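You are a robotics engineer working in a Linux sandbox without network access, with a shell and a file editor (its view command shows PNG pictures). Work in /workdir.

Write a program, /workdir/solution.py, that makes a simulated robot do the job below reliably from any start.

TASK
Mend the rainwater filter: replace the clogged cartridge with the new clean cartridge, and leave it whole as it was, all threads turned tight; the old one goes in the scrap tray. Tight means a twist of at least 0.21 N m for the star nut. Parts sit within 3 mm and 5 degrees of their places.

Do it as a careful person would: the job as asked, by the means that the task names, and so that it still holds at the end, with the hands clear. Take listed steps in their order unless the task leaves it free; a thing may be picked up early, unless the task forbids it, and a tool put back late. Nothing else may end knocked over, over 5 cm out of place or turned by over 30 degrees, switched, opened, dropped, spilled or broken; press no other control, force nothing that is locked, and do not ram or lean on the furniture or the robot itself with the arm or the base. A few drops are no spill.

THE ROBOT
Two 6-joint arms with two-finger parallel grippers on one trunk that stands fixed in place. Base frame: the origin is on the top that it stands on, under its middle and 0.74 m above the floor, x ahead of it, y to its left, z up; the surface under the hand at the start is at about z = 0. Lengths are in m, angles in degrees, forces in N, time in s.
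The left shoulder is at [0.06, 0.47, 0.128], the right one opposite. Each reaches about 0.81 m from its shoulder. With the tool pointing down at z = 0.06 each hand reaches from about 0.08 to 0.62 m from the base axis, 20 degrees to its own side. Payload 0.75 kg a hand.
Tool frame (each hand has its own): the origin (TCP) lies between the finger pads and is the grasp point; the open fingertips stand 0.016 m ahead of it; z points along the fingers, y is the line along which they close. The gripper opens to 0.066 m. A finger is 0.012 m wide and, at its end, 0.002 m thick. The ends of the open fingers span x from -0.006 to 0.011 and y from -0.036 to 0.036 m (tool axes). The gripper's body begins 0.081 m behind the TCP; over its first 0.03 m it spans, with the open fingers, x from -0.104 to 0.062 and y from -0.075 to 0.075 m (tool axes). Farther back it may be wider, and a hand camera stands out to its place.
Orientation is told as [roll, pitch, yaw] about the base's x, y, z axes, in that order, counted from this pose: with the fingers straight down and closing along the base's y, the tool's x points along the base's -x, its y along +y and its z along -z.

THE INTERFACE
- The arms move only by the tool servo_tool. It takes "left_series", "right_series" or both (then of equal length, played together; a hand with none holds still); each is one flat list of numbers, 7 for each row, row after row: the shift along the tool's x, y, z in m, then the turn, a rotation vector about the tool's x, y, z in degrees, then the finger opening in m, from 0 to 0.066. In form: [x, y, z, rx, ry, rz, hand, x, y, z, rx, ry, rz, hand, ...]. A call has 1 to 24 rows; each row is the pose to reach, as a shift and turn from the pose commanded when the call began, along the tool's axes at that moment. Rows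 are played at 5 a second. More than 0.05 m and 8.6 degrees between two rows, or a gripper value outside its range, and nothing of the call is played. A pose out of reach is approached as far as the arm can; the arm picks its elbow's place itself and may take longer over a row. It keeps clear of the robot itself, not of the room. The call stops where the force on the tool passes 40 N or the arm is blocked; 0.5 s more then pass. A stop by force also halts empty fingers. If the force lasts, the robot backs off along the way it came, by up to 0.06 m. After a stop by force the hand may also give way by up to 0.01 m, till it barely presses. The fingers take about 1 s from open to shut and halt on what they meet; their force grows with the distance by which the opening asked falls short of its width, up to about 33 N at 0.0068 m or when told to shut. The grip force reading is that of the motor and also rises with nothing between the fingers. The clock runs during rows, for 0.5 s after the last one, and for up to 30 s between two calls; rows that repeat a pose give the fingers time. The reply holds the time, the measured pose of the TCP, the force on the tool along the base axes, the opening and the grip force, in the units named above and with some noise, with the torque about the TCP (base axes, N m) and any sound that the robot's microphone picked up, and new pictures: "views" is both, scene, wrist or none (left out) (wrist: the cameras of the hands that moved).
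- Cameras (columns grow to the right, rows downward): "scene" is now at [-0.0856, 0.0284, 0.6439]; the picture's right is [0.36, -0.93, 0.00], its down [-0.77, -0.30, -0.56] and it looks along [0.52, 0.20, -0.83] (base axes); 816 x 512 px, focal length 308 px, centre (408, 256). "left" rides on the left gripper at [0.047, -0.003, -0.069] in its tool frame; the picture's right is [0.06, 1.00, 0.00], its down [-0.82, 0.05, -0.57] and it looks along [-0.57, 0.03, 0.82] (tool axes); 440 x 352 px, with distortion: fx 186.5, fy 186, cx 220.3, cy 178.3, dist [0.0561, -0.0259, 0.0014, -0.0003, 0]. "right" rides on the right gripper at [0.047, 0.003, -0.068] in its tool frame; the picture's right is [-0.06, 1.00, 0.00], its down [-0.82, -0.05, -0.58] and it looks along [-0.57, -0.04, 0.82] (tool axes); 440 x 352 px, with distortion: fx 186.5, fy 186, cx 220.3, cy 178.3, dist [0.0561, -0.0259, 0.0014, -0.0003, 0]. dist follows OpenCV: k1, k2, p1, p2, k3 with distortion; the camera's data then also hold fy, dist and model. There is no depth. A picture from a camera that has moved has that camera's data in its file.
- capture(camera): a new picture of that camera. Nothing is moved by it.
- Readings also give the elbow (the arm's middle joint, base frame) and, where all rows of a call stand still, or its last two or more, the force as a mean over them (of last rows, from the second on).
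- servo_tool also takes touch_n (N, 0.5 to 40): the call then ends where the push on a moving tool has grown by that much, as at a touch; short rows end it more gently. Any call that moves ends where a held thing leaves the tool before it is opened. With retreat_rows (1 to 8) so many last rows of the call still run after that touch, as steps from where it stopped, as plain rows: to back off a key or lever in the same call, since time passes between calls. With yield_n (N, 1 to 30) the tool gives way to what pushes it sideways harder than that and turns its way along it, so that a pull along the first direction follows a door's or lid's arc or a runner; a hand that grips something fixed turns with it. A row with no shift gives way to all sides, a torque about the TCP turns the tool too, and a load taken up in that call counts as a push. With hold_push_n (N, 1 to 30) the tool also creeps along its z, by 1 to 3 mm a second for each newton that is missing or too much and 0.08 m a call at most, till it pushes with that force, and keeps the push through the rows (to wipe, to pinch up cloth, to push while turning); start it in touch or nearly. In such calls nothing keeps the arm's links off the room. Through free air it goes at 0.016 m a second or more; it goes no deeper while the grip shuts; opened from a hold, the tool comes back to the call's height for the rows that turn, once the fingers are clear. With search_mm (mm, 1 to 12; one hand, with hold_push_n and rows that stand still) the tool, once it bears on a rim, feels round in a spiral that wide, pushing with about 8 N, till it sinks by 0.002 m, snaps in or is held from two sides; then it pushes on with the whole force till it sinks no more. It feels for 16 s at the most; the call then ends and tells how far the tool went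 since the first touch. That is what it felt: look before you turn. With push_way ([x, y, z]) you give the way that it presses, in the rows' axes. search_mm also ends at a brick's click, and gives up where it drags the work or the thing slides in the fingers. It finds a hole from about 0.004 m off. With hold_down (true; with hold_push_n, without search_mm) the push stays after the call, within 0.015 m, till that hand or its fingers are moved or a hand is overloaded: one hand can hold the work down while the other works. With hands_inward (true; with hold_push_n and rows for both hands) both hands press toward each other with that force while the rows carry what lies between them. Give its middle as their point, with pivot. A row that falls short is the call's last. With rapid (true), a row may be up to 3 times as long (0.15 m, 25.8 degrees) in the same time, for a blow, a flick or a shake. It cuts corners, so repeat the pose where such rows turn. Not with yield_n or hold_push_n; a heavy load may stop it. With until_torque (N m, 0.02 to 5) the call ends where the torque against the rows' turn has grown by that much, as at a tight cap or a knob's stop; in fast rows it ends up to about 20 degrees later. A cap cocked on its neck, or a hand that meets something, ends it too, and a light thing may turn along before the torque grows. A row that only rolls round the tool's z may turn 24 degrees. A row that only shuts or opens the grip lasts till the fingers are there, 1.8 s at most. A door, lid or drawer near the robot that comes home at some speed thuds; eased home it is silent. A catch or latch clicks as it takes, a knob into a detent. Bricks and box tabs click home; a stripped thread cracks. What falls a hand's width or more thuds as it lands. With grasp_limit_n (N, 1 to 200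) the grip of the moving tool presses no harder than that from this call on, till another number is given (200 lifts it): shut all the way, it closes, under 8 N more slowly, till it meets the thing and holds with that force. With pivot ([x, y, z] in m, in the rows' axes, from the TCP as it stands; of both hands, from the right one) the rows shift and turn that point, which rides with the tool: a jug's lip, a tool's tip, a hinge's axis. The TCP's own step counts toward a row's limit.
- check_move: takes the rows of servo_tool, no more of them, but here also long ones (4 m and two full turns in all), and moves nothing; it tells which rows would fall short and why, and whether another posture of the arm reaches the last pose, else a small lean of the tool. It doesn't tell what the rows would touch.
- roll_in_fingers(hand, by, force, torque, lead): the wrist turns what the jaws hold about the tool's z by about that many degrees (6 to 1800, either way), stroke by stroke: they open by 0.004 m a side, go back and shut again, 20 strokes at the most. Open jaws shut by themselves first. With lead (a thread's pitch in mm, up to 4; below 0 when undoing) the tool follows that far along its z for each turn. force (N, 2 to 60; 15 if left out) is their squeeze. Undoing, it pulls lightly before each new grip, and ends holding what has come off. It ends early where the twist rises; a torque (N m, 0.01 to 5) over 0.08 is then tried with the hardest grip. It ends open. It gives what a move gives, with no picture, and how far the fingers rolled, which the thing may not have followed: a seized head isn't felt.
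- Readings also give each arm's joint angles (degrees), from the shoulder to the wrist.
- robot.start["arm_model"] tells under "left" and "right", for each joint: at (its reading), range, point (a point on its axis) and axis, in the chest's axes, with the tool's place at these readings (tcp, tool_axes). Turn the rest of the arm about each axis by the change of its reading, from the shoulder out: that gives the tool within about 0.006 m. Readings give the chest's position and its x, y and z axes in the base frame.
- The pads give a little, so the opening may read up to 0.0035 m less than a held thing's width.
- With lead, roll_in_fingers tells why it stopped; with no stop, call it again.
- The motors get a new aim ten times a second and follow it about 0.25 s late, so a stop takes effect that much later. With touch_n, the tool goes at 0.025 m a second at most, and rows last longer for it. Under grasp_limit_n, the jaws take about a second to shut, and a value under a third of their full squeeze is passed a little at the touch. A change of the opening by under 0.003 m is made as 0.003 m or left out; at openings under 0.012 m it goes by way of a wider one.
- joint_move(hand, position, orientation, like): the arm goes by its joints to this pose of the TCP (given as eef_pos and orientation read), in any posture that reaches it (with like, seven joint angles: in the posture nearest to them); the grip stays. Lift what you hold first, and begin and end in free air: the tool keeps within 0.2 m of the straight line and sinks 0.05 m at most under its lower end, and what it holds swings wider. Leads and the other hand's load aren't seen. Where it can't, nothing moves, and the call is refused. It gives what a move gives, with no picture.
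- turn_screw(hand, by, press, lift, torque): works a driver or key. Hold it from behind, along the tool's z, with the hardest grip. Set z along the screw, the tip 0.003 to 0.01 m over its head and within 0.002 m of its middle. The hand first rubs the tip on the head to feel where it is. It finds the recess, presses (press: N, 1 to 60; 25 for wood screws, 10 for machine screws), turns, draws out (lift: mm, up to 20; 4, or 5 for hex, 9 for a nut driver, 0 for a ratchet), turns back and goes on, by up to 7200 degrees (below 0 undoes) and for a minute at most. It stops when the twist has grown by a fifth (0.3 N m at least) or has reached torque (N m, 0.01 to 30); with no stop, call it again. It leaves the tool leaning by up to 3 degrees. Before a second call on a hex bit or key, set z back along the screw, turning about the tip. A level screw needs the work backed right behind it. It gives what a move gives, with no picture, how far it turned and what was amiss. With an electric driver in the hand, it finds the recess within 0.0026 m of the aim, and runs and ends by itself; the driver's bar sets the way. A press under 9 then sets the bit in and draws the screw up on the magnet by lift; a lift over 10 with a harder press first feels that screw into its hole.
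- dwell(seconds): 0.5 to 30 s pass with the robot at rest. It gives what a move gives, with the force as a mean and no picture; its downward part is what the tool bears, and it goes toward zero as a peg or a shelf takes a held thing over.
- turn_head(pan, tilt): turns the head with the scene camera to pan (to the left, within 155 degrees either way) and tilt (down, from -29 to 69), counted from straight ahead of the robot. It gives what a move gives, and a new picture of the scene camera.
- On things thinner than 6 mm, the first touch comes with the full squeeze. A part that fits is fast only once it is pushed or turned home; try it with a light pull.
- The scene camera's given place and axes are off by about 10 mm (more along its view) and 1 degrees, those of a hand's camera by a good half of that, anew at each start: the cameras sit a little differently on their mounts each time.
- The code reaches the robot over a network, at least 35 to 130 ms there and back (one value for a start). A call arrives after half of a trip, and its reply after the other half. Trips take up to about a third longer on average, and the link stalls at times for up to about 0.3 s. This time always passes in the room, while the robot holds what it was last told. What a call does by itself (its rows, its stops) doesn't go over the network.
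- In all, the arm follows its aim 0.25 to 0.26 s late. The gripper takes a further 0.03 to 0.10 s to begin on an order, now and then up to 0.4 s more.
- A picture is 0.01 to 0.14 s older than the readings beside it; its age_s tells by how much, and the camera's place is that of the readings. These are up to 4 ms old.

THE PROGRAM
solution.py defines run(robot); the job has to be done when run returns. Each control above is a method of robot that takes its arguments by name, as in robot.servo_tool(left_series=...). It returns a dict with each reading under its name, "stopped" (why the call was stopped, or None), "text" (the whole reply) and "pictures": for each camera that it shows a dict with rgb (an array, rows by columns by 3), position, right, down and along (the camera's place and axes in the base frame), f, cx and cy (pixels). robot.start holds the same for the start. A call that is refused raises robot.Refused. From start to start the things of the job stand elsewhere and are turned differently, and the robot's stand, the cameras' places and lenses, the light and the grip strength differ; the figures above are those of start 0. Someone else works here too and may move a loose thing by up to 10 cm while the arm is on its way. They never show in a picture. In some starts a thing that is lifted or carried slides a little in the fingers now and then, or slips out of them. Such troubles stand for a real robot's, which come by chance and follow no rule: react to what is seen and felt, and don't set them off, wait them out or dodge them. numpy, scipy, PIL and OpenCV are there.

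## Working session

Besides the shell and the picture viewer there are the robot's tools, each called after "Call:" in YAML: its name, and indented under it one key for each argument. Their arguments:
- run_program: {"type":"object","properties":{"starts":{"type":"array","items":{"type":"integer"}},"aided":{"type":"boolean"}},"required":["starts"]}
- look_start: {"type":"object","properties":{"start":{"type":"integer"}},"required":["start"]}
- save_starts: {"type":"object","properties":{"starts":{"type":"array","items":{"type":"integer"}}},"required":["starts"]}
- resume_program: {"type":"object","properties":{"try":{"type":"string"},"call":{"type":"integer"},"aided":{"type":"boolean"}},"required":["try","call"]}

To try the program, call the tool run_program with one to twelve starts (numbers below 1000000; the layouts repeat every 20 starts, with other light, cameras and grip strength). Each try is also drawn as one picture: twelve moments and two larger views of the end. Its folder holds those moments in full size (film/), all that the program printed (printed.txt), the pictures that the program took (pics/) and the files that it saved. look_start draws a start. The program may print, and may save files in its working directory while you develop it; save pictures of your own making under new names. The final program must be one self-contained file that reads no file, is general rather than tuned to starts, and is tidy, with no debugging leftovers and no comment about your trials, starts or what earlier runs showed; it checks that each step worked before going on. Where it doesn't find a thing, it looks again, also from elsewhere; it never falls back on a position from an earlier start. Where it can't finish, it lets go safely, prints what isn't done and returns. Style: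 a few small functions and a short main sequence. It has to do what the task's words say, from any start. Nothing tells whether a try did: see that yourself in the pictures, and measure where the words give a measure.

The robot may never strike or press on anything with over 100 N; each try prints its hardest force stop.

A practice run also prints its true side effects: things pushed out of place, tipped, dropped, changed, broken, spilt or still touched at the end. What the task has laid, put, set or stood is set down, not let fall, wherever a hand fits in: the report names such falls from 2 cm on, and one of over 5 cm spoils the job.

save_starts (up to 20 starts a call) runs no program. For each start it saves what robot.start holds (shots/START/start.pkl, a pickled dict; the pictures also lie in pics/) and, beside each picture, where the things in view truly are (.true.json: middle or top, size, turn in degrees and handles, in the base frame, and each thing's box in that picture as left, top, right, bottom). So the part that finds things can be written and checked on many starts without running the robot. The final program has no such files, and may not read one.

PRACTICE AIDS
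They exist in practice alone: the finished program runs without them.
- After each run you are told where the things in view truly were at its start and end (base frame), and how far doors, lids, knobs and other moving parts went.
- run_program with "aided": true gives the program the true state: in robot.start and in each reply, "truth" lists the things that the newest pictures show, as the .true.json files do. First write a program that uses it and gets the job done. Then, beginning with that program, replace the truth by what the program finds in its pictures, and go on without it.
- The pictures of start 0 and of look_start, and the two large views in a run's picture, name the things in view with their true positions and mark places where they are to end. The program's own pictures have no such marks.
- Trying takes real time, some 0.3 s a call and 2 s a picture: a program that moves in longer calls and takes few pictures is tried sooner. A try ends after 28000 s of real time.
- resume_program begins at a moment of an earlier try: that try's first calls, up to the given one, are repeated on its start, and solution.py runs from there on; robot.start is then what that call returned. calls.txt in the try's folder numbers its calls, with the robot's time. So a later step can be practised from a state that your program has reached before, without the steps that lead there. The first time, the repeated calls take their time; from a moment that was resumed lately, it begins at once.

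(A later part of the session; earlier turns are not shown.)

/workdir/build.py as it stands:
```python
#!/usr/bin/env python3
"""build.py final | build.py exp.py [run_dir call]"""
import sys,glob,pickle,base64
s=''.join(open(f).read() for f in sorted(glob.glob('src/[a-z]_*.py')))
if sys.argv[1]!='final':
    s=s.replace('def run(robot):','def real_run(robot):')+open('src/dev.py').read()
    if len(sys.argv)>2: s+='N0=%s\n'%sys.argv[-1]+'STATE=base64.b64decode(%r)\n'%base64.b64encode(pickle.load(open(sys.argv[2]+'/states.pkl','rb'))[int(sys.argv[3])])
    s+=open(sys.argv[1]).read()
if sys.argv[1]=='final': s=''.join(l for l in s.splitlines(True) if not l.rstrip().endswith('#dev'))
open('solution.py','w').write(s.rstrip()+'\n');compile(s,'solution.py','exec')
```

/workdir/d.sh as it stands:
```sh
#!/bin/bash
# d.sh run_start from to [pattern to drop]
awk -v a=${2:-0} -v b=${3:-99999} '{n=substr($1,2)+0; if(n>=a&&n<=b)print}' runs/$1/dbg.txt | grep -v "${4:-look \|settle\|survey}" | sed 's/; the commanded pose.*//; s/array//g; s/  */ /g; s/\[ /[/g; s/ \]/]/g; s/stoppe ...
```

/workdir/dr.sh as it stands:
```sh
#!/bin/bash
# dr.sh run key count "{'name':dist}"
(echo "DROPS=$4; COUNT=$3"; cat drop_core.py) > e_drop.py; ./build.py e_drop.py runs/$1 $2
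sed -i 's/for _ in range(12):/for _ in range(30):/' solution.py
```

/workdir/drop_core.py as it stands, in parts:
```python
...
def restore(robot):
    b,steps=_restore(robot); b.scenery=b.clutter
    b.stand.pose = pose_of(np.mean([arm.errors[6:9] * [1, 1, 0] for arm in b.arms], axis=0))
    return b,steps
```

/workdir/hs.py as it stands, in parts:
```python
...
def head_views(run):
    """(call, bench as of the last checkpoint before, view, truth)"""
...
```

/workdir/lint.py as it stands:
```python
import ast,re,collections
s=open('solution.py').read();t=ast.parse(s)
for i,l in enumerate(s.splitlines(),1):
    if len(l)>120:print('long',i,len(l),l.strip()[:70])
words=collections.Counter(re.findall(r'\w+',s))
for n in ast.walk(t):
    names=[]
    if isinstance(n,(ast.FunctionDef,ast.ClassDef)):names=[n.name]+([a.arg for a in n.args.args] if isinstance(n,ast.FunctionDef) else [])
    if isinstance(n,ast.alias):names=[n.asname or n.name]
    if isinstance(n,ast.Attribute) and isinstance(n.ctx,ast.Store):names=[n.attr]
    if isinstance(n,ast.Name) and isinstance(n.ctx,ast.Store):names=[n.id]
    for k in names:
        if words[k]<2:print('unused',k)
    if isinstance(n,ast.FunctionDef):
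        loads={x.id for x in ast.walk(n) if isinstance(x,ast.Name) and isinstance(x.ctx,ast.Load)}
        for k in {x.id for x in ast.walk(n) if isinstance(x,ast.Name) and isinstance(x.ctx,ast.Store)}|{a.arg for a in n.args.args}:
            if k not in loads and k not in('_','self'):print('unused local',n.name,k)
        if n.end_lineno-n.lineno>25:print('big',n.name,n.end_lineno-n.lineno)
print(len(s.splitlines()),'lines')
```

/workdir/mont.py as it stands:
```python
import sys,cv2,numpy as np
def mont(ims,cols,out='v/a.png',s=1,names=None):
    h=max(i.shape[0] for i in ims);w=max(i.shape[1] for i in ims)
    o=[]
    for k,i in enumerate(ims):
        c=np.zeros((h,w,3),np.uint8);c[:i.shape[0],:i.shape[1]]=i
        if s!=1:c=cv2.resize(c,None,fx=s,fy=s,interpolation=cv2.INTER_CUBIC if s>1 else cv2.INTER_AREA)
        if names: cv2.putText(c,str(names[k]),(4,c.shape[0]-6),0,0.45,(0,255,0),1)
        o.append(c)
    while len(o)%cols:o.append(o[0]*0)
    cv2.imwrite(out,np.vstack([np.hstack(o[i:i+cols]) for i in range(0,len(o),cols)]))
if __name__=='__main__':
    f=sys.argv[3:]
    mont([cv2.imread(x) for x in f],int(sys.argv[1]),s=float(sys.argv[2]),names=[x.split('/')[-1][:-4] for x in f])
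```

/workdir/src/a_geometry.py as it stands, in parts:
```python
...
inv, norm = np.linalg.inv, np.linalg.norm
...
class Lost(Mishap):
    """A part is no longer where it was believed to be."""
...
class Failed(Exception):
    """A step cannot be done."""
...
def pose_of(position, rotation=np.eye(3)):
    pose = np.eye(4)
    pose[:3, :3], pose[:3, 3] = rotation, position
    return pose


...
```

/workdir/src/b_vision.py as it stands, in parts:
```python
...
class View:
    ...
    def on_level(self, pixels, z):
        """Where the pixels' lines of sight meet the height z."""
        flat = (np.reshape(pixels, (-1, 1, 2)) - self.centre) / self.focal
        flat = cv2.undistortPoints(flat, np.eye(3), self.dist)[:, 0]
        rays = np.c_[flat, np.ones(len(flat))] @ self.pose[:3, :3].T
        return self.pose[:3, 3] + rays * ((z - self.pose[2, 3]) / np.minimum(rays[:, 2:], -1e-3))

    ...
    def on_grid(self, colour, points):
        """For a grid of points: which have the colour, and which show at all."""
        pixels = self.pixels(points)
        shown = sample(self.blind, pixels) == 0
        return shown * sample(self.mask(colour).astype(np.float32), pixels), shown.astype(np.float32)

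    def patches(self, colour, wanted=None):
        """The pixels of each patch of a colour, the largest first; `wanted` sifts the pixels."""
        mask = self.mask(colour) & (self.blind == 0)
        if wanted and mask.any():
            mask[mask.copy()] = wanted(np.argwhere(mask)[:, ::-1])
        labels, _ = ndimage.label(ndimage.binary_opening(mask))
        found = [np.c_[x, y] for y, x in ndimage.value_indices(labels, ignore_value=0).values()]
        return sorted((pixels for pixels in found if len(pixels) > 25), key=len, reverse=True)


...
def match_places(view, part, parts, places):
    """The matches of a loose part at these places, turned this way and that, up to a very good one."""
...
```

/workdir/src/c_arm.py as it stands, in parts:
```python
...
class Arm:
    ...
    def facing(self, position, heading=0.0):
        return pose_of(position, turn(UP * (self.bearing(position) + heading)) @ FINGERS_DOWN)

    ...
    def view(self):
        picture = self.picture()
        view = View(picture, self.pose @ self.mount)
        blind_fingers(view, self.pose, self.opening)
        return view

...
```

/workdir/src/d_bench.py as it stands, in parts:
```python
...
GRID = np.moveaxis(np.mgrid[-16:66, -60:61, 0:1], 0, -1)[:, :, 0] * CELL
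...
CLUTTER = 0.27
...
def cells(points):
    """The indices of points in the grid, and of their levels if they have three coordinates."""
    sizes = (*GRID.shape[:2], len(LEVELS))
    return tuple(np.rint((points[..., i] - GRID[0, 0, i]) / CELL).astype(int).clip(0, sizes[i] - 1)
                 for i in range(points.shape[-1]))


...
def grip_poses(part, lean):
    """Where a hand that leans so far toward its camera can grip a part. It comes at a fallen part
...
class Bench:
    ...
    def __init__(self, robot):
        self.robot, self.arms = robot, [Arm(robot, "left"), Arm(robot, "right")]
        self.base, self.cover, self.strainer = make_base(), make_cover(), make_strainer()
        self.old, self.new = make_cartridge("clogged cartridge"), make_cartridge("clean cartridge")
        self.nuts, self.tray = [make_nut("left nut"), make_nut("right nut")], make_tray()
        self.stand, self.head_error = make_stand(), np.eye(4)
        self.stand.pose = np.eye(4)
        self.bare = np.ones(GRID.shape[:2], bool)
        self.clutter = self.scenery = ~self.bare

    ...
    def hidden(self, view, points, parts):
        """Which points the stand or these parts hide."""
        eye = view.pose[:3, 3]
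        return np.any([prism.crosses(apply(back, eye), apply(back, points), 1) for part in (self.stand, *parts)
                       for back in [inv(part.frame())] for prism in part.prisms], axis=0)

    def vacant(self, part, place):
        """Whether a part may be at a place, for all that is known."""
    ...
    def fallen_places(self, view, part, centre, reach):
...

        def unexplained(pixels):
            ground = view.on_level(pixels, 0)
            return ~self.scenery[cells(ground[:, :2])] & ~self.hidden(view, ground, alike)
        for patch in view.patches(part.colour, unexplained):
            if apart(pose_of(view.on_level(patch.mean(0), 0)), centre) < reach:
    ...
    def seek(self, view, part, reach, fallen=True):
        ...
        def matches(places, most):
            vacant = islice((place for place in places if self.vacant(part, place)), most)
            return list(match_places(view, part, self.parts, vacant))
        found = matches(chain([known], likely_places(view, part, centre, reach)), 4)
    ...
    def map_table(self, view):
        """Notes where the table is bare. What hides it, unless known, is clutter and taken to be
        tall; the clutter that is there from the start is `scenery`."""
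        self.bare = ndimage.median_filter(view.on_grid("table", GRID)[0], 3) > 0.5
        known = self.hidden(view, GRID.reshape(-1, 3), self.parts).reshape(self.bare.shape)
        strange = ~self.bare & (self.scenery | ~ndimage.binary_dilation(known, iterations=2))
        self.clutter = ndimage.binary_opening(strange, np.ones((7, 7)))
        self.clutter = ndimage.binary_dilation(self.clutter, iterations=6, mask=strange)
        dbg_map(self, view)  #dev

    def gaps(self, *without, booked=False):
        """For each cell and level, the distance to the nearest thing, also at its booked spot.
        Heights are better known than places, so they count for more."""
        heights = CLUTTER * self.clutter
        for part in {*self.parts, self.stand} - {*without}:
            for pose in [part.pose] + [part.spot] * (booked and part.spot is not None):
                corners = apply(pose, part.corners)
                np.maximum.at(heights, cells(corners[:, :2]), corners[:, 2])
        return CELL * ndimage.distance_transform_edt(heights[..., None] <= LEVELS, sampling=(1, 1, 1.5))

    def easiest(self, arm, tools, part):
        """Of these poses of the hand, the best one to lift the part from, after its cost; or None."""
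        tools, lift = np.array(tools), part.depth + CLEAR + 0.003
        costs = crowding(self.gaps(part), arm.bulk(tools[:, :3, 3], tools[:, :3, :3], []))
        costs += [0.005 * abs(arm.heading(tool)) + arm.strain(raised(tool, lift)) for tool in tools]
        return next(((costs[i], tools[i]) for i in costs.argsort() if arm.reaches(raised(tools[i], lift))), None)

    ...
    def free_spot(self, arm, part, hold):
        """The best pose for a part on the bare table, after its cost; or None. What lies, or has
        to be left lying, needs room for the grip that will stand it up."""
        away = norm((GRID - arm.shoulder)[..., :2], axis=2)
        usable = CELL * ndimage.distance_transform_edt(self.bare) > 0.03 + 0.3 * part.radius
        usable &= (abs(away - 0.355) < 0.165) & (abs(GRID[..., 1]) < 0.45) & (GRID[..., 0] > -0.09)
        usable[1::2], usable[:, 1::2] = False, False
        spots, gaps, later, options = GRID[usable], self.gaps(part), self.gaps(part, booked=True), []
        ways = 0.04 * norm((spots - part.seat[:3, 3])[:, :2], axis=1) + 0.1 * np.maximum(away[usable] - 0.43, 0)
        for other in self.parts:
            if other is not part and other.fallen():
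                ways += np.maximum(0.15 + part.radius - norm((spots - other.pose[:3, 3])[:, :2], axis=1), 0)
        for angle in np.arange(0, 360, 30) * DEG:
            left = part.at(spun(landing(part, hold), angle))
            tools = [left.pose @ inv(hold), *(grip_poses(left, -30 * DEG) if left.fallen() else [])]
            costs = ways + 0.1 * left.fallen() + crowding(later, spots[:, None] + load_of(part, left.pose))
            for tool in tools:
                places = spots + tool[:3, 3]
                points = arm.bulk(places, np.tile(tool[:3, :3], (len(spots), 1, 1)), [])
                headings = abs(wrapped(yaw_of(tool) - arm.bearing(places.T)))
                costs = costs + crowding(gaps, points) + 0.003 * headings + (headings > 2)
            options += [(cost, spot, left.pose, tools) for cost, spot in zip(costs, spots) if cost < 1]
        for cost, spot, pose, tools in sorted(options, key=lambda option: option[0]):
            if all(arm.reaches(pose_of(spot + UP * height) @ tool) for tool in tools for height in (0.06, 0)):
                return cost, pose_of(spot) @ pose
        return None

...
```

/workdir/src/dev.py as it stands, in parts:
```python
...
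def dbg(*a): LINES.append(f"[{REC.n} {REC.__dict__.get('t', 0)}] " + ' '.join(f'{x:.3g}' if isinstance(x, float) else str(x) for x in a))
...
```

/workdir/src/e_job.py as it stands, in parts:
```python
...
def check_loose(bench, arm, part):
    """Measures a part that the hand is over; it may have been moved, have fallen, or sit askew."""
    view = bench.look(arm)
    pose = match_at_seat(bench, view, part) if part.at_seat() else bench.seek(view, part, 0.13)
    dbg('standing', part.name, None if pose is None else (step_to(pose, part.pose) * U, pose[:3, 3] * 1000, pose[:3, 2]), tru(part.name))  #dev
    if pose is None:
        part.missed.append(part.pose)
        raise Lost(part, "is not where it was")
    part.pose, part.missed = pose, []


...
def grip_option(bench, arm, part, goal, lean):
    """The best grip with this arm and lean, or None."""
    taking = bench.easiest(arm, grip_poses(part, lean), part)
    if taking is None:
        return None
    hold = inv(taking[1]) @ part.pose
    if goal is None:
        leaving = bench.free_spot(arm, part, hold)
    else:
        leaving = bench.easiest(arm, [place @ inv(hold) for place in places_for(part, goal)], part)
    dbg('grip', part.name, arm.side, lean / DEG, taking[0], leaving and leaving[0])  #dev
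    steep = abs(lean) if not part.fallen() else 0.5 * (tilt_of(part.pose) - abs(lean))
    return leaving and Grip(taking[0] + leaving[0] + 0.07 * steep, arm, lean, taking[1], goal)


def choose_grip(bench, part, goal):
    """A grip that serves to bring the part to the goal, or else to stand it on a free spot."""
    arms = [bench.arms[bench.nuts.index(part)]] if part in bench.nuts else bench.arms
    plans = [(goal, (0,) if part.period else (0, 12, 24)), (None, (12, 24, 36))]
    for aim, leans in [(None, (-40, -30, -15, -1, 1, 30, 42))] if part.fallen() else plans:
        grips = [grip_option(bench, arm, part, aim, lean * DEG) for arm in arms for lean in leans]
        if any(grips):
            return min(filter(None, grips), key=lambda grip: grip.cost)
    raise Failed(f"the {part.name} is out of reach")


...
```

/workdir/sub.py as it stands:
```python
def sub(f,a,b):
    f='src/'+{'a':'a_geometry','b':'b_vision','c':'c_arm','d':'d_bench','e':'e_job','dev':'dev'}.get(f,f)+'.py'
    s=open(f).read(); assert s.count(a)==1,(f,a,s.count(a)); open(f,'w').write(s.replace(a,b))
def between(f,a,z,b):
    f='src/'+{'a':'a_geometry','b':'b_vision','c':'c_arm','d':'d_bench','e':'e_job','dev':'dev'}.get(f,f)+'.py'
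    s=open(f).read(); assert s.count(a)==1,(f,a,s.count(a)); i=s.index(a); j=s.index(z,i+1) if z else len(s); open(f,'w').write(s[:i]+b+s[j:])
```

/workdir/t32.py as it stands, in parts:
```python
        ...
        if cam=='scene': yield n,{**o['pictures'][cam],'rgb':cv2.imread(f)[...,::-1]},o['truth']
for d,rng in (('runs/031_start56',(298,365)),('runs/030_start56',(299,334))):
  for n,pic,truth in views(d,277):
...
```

View /workdir/runs/033_start56/film.png

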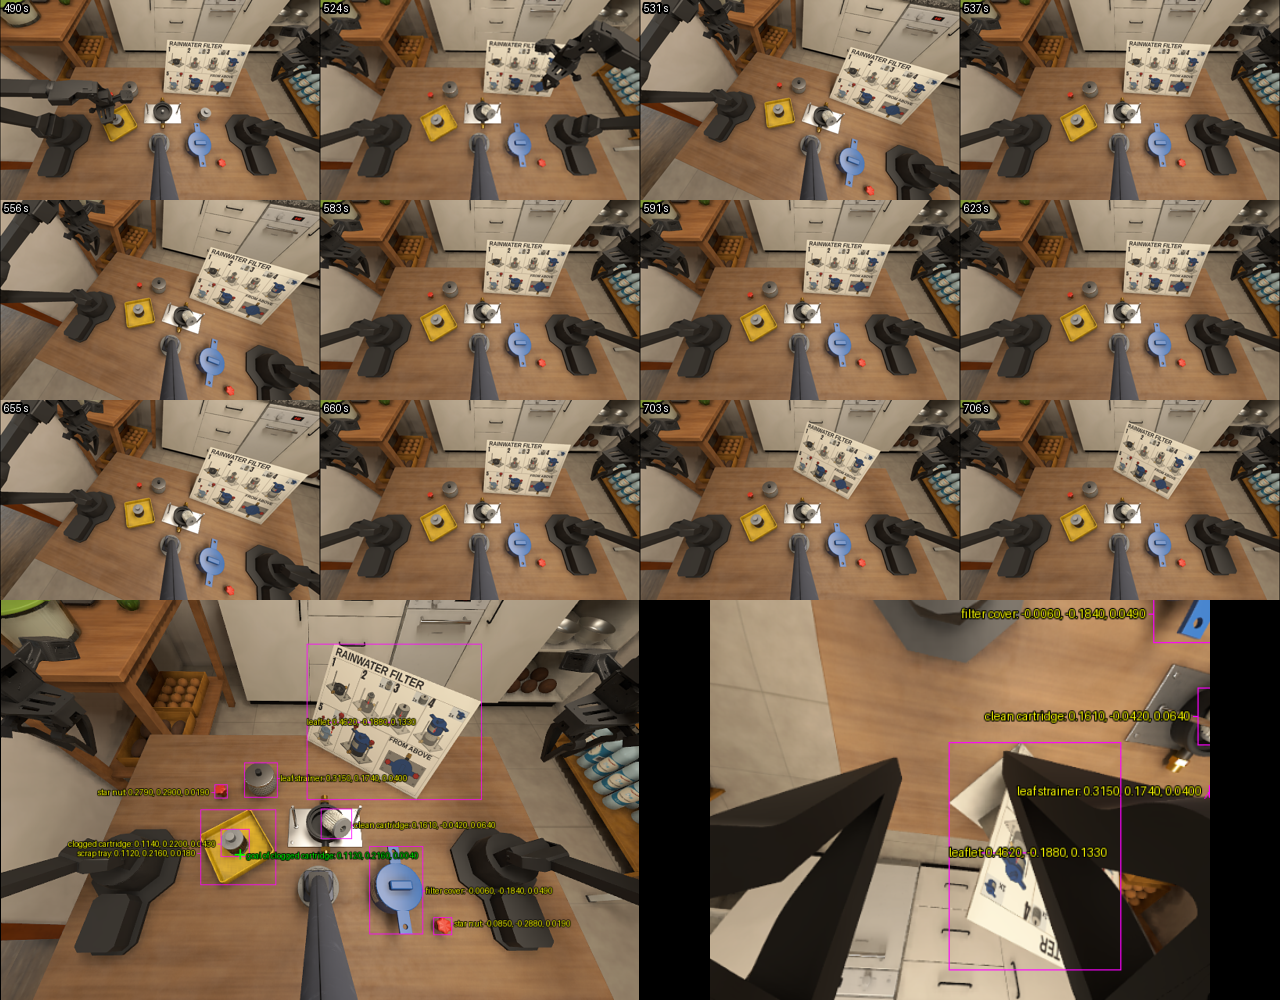

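```bash
cd /workdir && cat > ed32.py <<'E'
from sub import *
between('b','    def patches(self, colour, wanted=None):','        labels, _','''    def patches(self, colour, unwanted=None):
        """The pixels of each patch of a colour, the largest first, less the `unwanted` and their fringe."""
        mask = self.mask(colour) & (self.blind == 0)
        if unwanted and mask.any():
            left_out = np.zeros_like(mask)
            left_out[mask] = unwanted(np.argwhere(mask)[:, ::-1])
            mask &= ~ndimage.binary_dilation(left_out, iterations=6)
''')
sub('d','''        def unexplained(pixels):
            ground = view.on_level(pixels, 0)
            return ~self.scenery[cells(ground[:, :2])] & ~self.hidden(view, ground, alike)
        for patch in view.patches(part.colour, unexplained):''','''        def explained(pixels):
            ground = view.on_level(pixels, 0)
            return self.scenery[cells(ground[:, :2])] | self.hidden(view, ground, alike)
        for patch in view.patches(part.colour, explained):''')
sub('d','''            return list(match_places(view, part, self.parts, vacant))''','''            return [match for match in match_places(view, part, self.parts, vacant) if self.vacant(part, match.pose)]''')
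sub('e','''    """The best grip with this arm and lean, or None."""
    taking = bench.easiest(arm, grip_poses(part, lean), part)
    if taking is None:
''','''    """The best grip with this arm and lean, or None if the hand has no reach or no room for it."""
    taking = bench.easiest(arm, grip_poses(part, lean), part)
    if taking is None or taking[0] > 1.2:
''')
sub('e','''    raise Failed(f"the {part.name} is out of reach")''','''    part.missed.append(part.pose)
    raise Lost(part, "is out of reach")''')
E
python ed32.py; ./dr.sh 029_start56 277 1 "{}"; sed -i "s/for d,rng in (('runs\/031_start56',(298,365)),/for d,rng in (('runs\/033_start56',(298,352)),('runs\/031_start56',(298,365)),/" t32.py; python t32.py | cut -c1-200; grep -h "] grip " runs/02[5679]_start*/dbg.txt | awk '{print $(NF-1)}' | sort -g | tail -5 | tr '\n' ' '
```

```text
033 301 None [([0.161, -0.042, 0.064], -160.0)] tridge 0.383 0.203 [0.18 0.38 0.29 0.3 ] 2.0s
033 302 None [([0.161, -0.042, 0.064], -160.0)] tridge 0.351 0.317 [0.18 0.35 0.35 0.15] 2.3s
033 303 None [([0.161, -0.042, 0.064], -160.0)] tridge 0.398 0.289 [0.22 0.4  0.35 0.22] 1.9s
033 311 None [([0.161, -0.042, 0.064], -160.0)] tridge 0.383 0.282 [0.2  0.38 0.34 0.18] 1.9s
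033 312 None [([0.161, -0.042, 0.064], -160.0)] tridge 0.367 0.247 [0.11 0.37 0.16 0.35] 2.1s
033 313 None [([0.161, -0.042, 0.064], -160.0)] tridge 0.37 0.212 [0.16 0.37 0.32 0.29] 1.9s
033 322 None [([0.161, -0.042, 0.064], -160.0)] tridge 0.359 0.212 [0.25 0.34 0.36 0.3 ] 1.8s
033 323 None [([0.161, -0.042, 0.064], -160.0)] tridge 0.405 0.259 [0.12 0.35 0.4  0.16] 2.2s
033 324 None [([0.161, -0.042, 0.064], -160.0)] tridge 0.408 0.269 [0.13 0.41 0.41 0.17] 1.9s
033 336 None [([0.161, -0.042, 0.064], -160.0)] tridge 0.367 0.183 [0.23 0.37 0.35 0.17] 1.7s
033 337 None [([0.161, -0.042, 0.064], -160.0)] tridge 0.375 0.187 [0.1  0.38 0.36 0.24] 1.8s
033 349 None [([0.161, -0.042, 0.064], -160.0)] tridge 0.359 0.147 [0.27 0.36 0.32 0.3 ] 1.6s
033 350 None [([0.161, -0.042, 0.064], -160.0)] tridge 0.389 0.297 [0.12 0.34 0.39 0.23] 2.1s
033 351 None [([0.161, -0.042, 0.064], -160.0)] tridge 0.359 0.236 [0.26 0.36 0.35 0.21] 1.6s
031 299 (array([ 0.1 , -0.21,  0.03]), array([-0.13, -0.99,  0.01])) [([0.102, -0.207, 0.028], 174.0)] tridge 0.887 89.6 [0.42 0.57 0.38 0.32 0.65 0.89] 2.1s
031 300 (array([ 0.1 , -0.21,  0.03]), array([-0.13, -0.99,  0.01])) [([0.102, -0.207, 0.028], 174.0)] tridge 0.887 89.6 [0.4  0.59 0.38 0.36 0.89] 2.0s
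031 327 (array([ 0.27, -0.19,  0.02]), array([ 0.02, -0.99,  0.11])) [([0.268, -0.191, 0.028], -174.0)] tridge 0.828 84 [0.14 0.41 0.31 0.29 0.83 0.83 0.71 0.69] 2.0s
031 340 (array([ 0.28, -0.19,  0.02]), array([ 0.07, -0.99,  0.12])) [([0.268, -0.191, 0.028], -174.0)] tridge 0.816 82.9 [0.11 0.41 0.3  0.28 0.8  0.82 0.69 0.72] 2.0s
031 341 (array([ 0.27, -0.18,  0.02]), array([ 0.05, -0.99,  0.13])) [([0.268, -0.191, 0.028], -174.0)] tridge 0.816 82.7 [0.1  0.39 0.35 0.15 0.82 0.57 0.82 0.82] 2.5s
031 342 (array([ 0.28, -0.19,  0.02]), array([ 0.06, -0.99,  0.12])) [([0.268, -0.191, 0.028], -174.0)] tridge 0.862 83.3 [0.14 0.42 0.35 0.29 0.82 0.86] 2.1s
031 352 (array([ 0.27, -0.19,  0.02]), array([ 0.02, -0.99,  0.11])) [([0.268, -0.191, 0.028], -174.0)] tridge 0.828 83.8 [0.13 0.34 0.3  0.31 0.83 0.83 0.73 0.79] 2.0s
031 353 (array([ 0.28, -0.19,  0.02]), array([ 0.07, -0.99,  0.12])) [([0.268, -0.191, 0.028], -174.0)] tridge 0.839 83 [0.13 0.38 0.3  0.23 0.83 0.84 0.71 0.84] 2.1s
031 363 (array([ 0.27, -0.19,  0.02]), array([ 0.02, -0.99,  0.11])) [([0.268, -0.191, 0.028], -174.0)] tridge 0.828 83.7 [0.13 0.4  0.31 0.26 0.83 0.8  0.72 0.83] 2.2s
031 364 (array([ 0.27, -0.18,  0.02]), array([ 0.02, -0.99,  0.12])) [([0.268, -0.191, 0.028], -174.0)] tridge 0.782 83.2 [0.08 0.4  0.18 0.38 0.73 0.58 0.78 0.71] 2.2s
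030 300 (array([ 0.18, -0.19,  0.04]), array([0., 0., 1.])) [([0.189, -0.198, 0.028], 61.0)] tridge 0.746 0.15 [0.24 0.75 0.38 0.38] 0.2s
030 301 (array([ 0.18, -0.19,  0.04]), array([0., 0., 1.])) [([0.189, -0.198, 0.028], 61.0)] tridge 0.731 0.167 [0.25 0.73 0.35 0.32] 0.1s
030 333 (array([ 0.1 , -0.29,  0.02]), array([ 0.86, -0.48,  0.15])) [([0.096, -0.287, 0.028], 60.0)] tridge 0.824 81.5 [0.19 0.61 0.36 0.32 0.81 0.82 0.75 0.76] 2.1s
0.501 0.508 0.546 0.73 2.3 
```

```bash
cd /workdir && python - <<'E'
import glob,re,collections
worst=[]
for f in sorted(glob.glob('runs/02[345679]_start*/dbg.txt')):
    g=collections.defaultdict(list)
    for l in open(f):
        m=re.match(r'\[(\d+) \S+\] grip (.*) (left|right) (\S+) (\S+) (\S+)$',l)
        if m and m[6]!='None': g[m[1],m[2]].append(float(m[5]))
    worst+=[(min(v),f[5:16],k) for k,v in g.items()]
print(sorted(worst)[-6:])
E
./build.py final && python lint.py; cp solution.py final_034.py; rm -rf src_034; cp -r src src_034; diff final_028.py final_034.py | grep -c '^[<>]'; wc -l solution.py; awk 'length>120' solution.py | wc -l; grep -n "dbg\|#dev\|truth" solution.py
```

```text
[(0.41, '027_start51', ('39', 'strainer')), (0.41, '029_start56', ('39', 'strainer')), (0.411, '025_start21', ('39', 'strainer')), (0.411, '027_start54', ('39', 'strainer')), (0.462, '024_start6/', ('505', 'right nut')), (2.3, '027_start46', ('332', 'cover'))]
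unused run
1572 lines
113
1572 solution.py
0
```

```bash
cd /workdir && ./d.sh 027_start46 318 372 "look \|settle\|lower\|merit\|hold" | grep -v "seek \(strainer\|left\|right\|clogged\|clean\)\|survey \(strainer\|left\|right\|clogged\|clean\|scrap\)" | cut -c1-200 | head -50; ls runs/027_start46/m0*.jpg
```

```text
[320 564.5] standing strainer (([-0.32, -2.24, -0.51, -0.02, -0.04, 0.02]), ([177.48, -71.03, 116.49]), ([-0., 0., 1.])) [([0.17, -0.072, 0.076], -103.0, 0)]
[320 564.5] checkpoint
[320 564.5] travel left [178.15 -71.05 168.91] [140. 0.] [220.09 430.09 318.] [172.6 172.6 318.] 0
[323 572.0] seek cover 0.953 0.359 [0.95]
[323 572.0] survey cover [0.22 -0.21 -1.3 0.33 -0.03 0.07]
[323 572.0] grip cover right 0 0.0189 0.0318
[323 572.0] travel right [220.58 -429.79 319.73] [110.16 -304.6] [-0.26 -179.42 143.04] [319.73 203.71 143.04] 0
[326 577.6] seek cover 0.595 0.132 [0.13 0.11 0.12 0.14 0.09 0.12 0.17 0.11 0.12 0.16 0.12 0.13 0.12 0.09 0.15 0.45 0.14 0.45 0.05 0.45 0.06 0.47 0.6 0.51]
[326 577.6] standing cover None [([-0.081, -0.15, 0.049], 89.0, 0)]
[326 577.6] MISHAP the cover is not where it was [([-0.081, -0.15, 0.049], 89.0, 0)]
[328 581.5] travel right [-0.39 -179.92 188.15] [109.76 -304.92] [219.91 -429.91 318.] [188.15 204.18 318.] 0
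[331 587.6] seek cover 1 0.197 [0.08 0.14 0.08 0.23 0.11 0.13 0.08 0.22 0.18 0.17 0.16 0.13 1.]
[331 587.6] found cover [-90.48 -144.69 96.39] [0. -0. 1.] [([-0.099, -0.143, 0.049], 89.0, 0)]
[332 589.2] seek cover 1 0.323 [1.]
[332 589.2] survey cover [0.05 -0.22 -0.37 0.12 0.02 -0.]
[332 589.2] grip cover right 0 2.3 0.0318
[332 589.2] travel right [218.91 -430.67 317.33] [64.21 -287.68] [-90.48 -144.69 141.39] [317.33 301.09 301.09] 0
[336 597.1] seek cover 1 0.215 [1.]
[336 597.1] standing cover (([0.64, 0.48, 1.58, -0.12, 0.16, -0.09]), ([-89.84, -144.21, 97.96]), ([0., -0., 1.])) [([-0.099, -0.143, 0.049], 89.0, 0)]
[342 604.1] travel right [-89.23 -146.16 113.04] [170. -90.] [177.69 -68.77 229.42] [380.03 380.03 239.47] 0.05
[354 625.2] >  ['row 24 (right hand): touch
[358 634.4] standing cover (([0.1 , -0.16, -0.94, -0.36, -0.05, 0.27]), ([177.9 , -68.96, 142.06]), ([-0. , 0.01, 1.])) [([0.17, -0.07, 0.095], -90.0, 0)]
[358 634.4] checkpoint
[358 634.4] travel right [177.5 -69.89 194.62] [170. -120.] [219.91 -429.91 318.] [194.62 204.63 318.] 0
[362 644.4] grip left nut left 0 0.00102 0.0455
[362 644.4] travel left [218.12 433.53 319.8] [269.1 337.31] [320.07 241.09 78.24] [319.8 78.24 78.24] 0
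[365 650.2] standing left nut (([3.29, -1.96, 1.05, 0.06, -0.07, 0.6]), ([323.37, 239.13, 34.29]), ([-0., -0., 1.])) [([0.318, 0.235, 0.019], 60.0, 0), ([0.091, -0.261, 0.019], -61.0, 0)]
runs/027_start46/m0038.jpg
runs/027_start46/m0039.jpg
runs/027_start46/m0114.jpg
runs/027_start46/m0189.jpg
runs/027_start46/m0214.jpg
runs/027_start46/m0240.jpg
runs/027_start46/m0266.jpg
runs/027_start46/m0293.jpg
runs/027_start46/m0323.jpg
runs/027_start46/m0332.jpg
runs/027_start46/m0362.jpg
runs/027_start46/m0436.jpg
runs/027_start46/m0514.jpg
runs/027_start46/m0553.jpg
runs/027_start46/m0581.jpg
runs/027_start46/m0598.jpg
```

```bash
cd /workdir && python mont.py 1 0.8 runs/027_start46/m0323.jpg runs/027_start46/m0332.jpg
```

```text
(no output)
```

View /workdir/v/a.png

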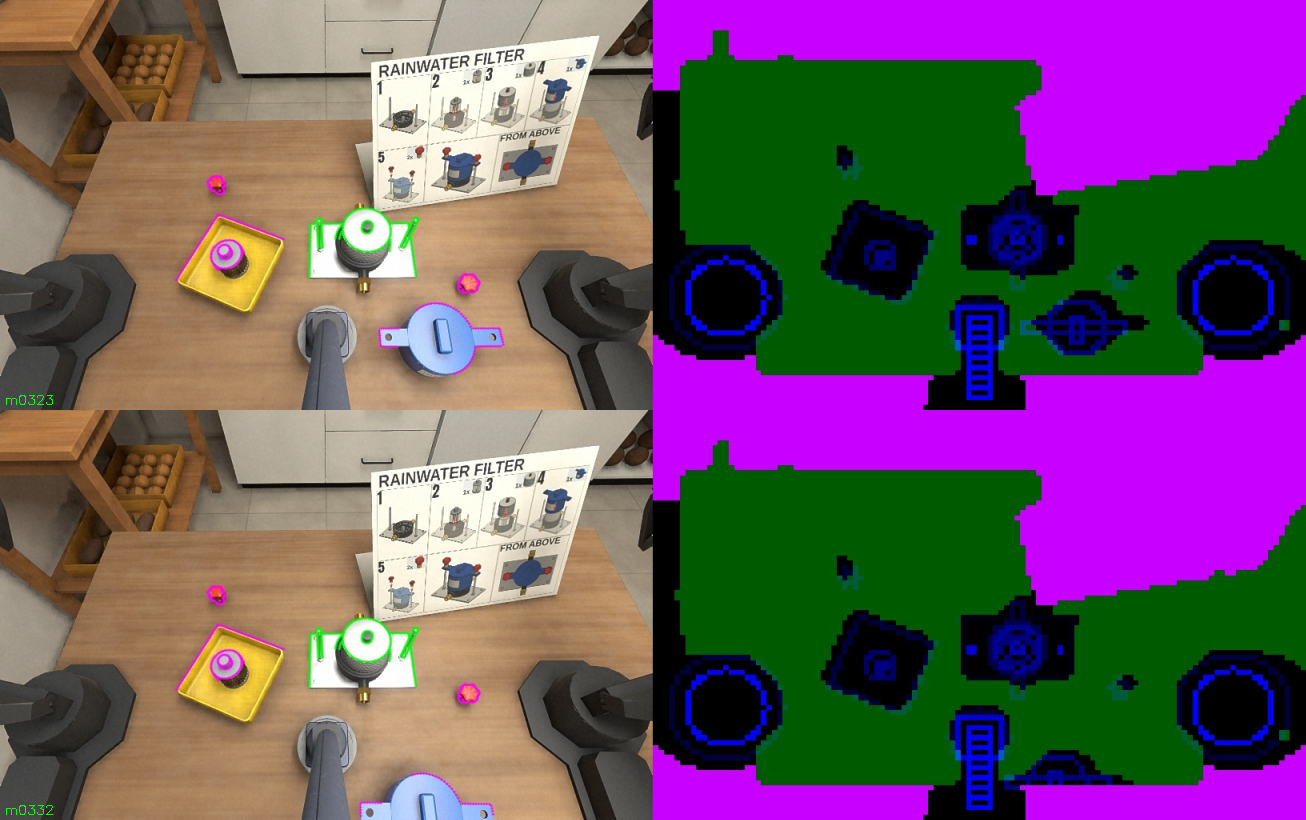

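```bash
cd /workdir && cat > ed33.py <<'E'
from sub import *
sub('d','self.clutter = self.scenery = ~self.bare','self.clutter = self.scenery = self.unseen = ~self.bare')
sub('d','''        self.bare = ndimage.median_filter(view.on_grid("table", GRID)[0], 3) > 0.5
''','''        wooden, shown = view.on_grid("table", GRID)
        self.bare, self.unseen = ndimage.median_filter(wooden, 3) > 0.5, shown < 0.5
''')
sub('d','strange = ~self.bare & (self.scenery','strange = ~self.bare & ~self.unseen & (self.scenery')
between('d','    def gaps(self','        for part in {*self.parts','''    def gaps(self, *without, booked=False, wary=False):
        """For each cell and level, the distance to the nearest thing, also at its booked spot, or if
        `wary` to what the head does not see. Heights are better known than places, so they count for more."""
        heights = CLUTTER * (self.clutter | self.unseen & wary)
''')
sub('d','''        spots, gaps, later, options = GRID[usable], self.gaps(part), self.gaps(part, booked=True), []
''','''        spots, options = GRID[usable], []
        gaps, later = self.gaps(part, wary=True), self.gaps(part, wary=True, booked=True)
''')
E
python ed33.py; sed -i 's/b.scenery=b.clutter$/b.unseen=b.clutter\&False; b.scenery=b.clutter/' drop_core.py; ./dr.sh 029_start56 277 1 "{}"; cat > t33.py <<'E'
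from hs import *
for run in ('029_start56','029_start60'):
    n,b,v,T=next(head_views(run))
    old=[(p.name,(p.spot[:2,3]*1000).round()) for p in (b.cover,b.strainer)]
    b.cover.spot=b.strainer.spot=None
    b.stand.pose=pose_of(np.mean([a.errors[6:9]*[1,1,0] for a in b.arms],axis=0))
    S.dbg_map=lambda *a:0
    b.clutter=b.scenery=b.unseen=np.zeros_like(b.bare);b.map_table(v);b.scenery=b.clutter;b.map_table(v)
    for part in (b.cover,b.strainer):
        g=choose_grip(b,part,None);part.spot=b.free_spot(g.arm,part,inv(g.tool)@part.pose)[1]
    print(run,old,[(p.name,(p.spot[:2,3]*1000).round()) for p in (b.cover,b.strainer)])
    for nut,arm in zip(b.nuts,b.arms):
        print('  nut',b.free_spot(arm,nut,inv(arm.facing(nut.pose[:3,3]))@nut.pose)[1][:2,3])
    for xy in ((-.09,-.145),(-.13,-.18)):
        b.cover.pose=pose_of([*xy,.097]);b.cover.fixed=False
        print('  moved',xy,b.vacant(b.cover,b.cover.pose),choose_grip(b,b.cover,b.cover.seat).cost)
    cv2.imwrite(f'v/{run}.png',cv2.resize(np.dstack([b.unseen*200,b.bare*90,b.clutter*200]).astype(np.uint8)[::-1,::-1],None,fx=4,fy=4,interpolation=0))
E
python t33.py; python mont.py 2 1 v/029_start56.png v/029_start60.png; grep -h "standing.*nut" runs/029_start56/dbg.txt | sed -n '2p;4p' | cut -c1-150;  grep -h "standing.*nut" runs/029_start60/dbg.txt | sed -n '2p;4p' | cut -c1-150
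```

```text
029_start56 [('cover', array([  20., -180.])), ('strainer', array([340., 180.]))] [('cover', array([  20., -180.])), ('strainer', array([340., 180.]))]
  nut [0.3 0.3]
  nut [-0.04 -0.3 ]
  moved (-0.09, -0.145) True 0.04003057686418922
  moved (-0.13, -0.18) True 0.03679215798431541
029_start60 [('cover', array([100., 180.])), ('strainer', array([440., 180.]))] [('cover', array([100., 180.])), ('strainer', array([440., 180.]))]
  nut [0.16 0.3 ]
  nut [ 0.16 -0.26]
  moved (-0.09, -0.145) True 0.04165220777308849
  moved (-0.13, -0.18) True 0.03091405608462841
[119 217.3] standing left nut (array([-0.88,  0.62, -0.25,  0.04,  0.  ,  0.18]), array([299.65, 299.42,  32.75]), array([ 0., -0.,  1.])) [([0.279, 0
[197 364.7] standing right nut (array([ 0.41,  0.42,  0.4 , -0.  ,  0.08,  0.19]), array([ -57.64, -282.46,   33.4 ]), array([0., 0., 1.])) [([0.279, 
[111 202.7] standing left nut (array([-0.24,  0.86,  0.17, -0.02,  0.02,  0.15]), array([179.88, 279.49,  33.17]), array([0., 0., 1.])) [([0.188, 0.28
[194 356.9] standing right nut (array([-0.67, -0.38,  0.35,  0.  ,  0.  , -0.65]), array([ 198.45, -282.48,   33.35]), array([ 0., -0.,  1.])) [([0.18
```

View /workdir/v/a.png

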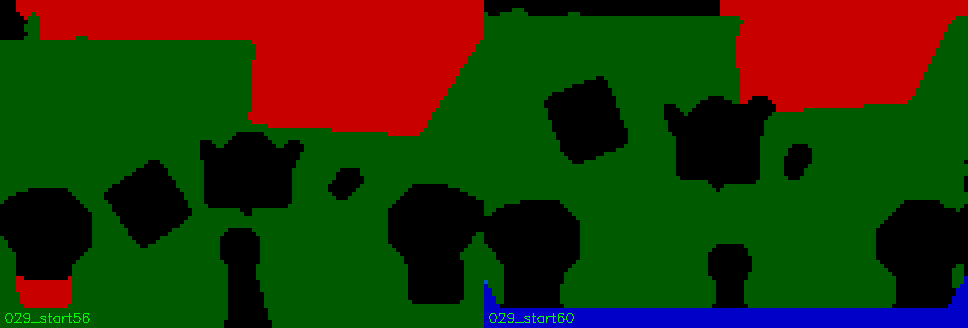

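```bash
cd /workdir && ./build.py final && python lint.py; cp solution.py final_034.py; rm -rf src_034; cp -r src src_034; awk 'length>120' solution.py | wc -l; grep -c "dbg\|#dev\|truth\|DROPS" solution.py
```

```text
unused run
big free_spot 26
1574 lines
0
0
```

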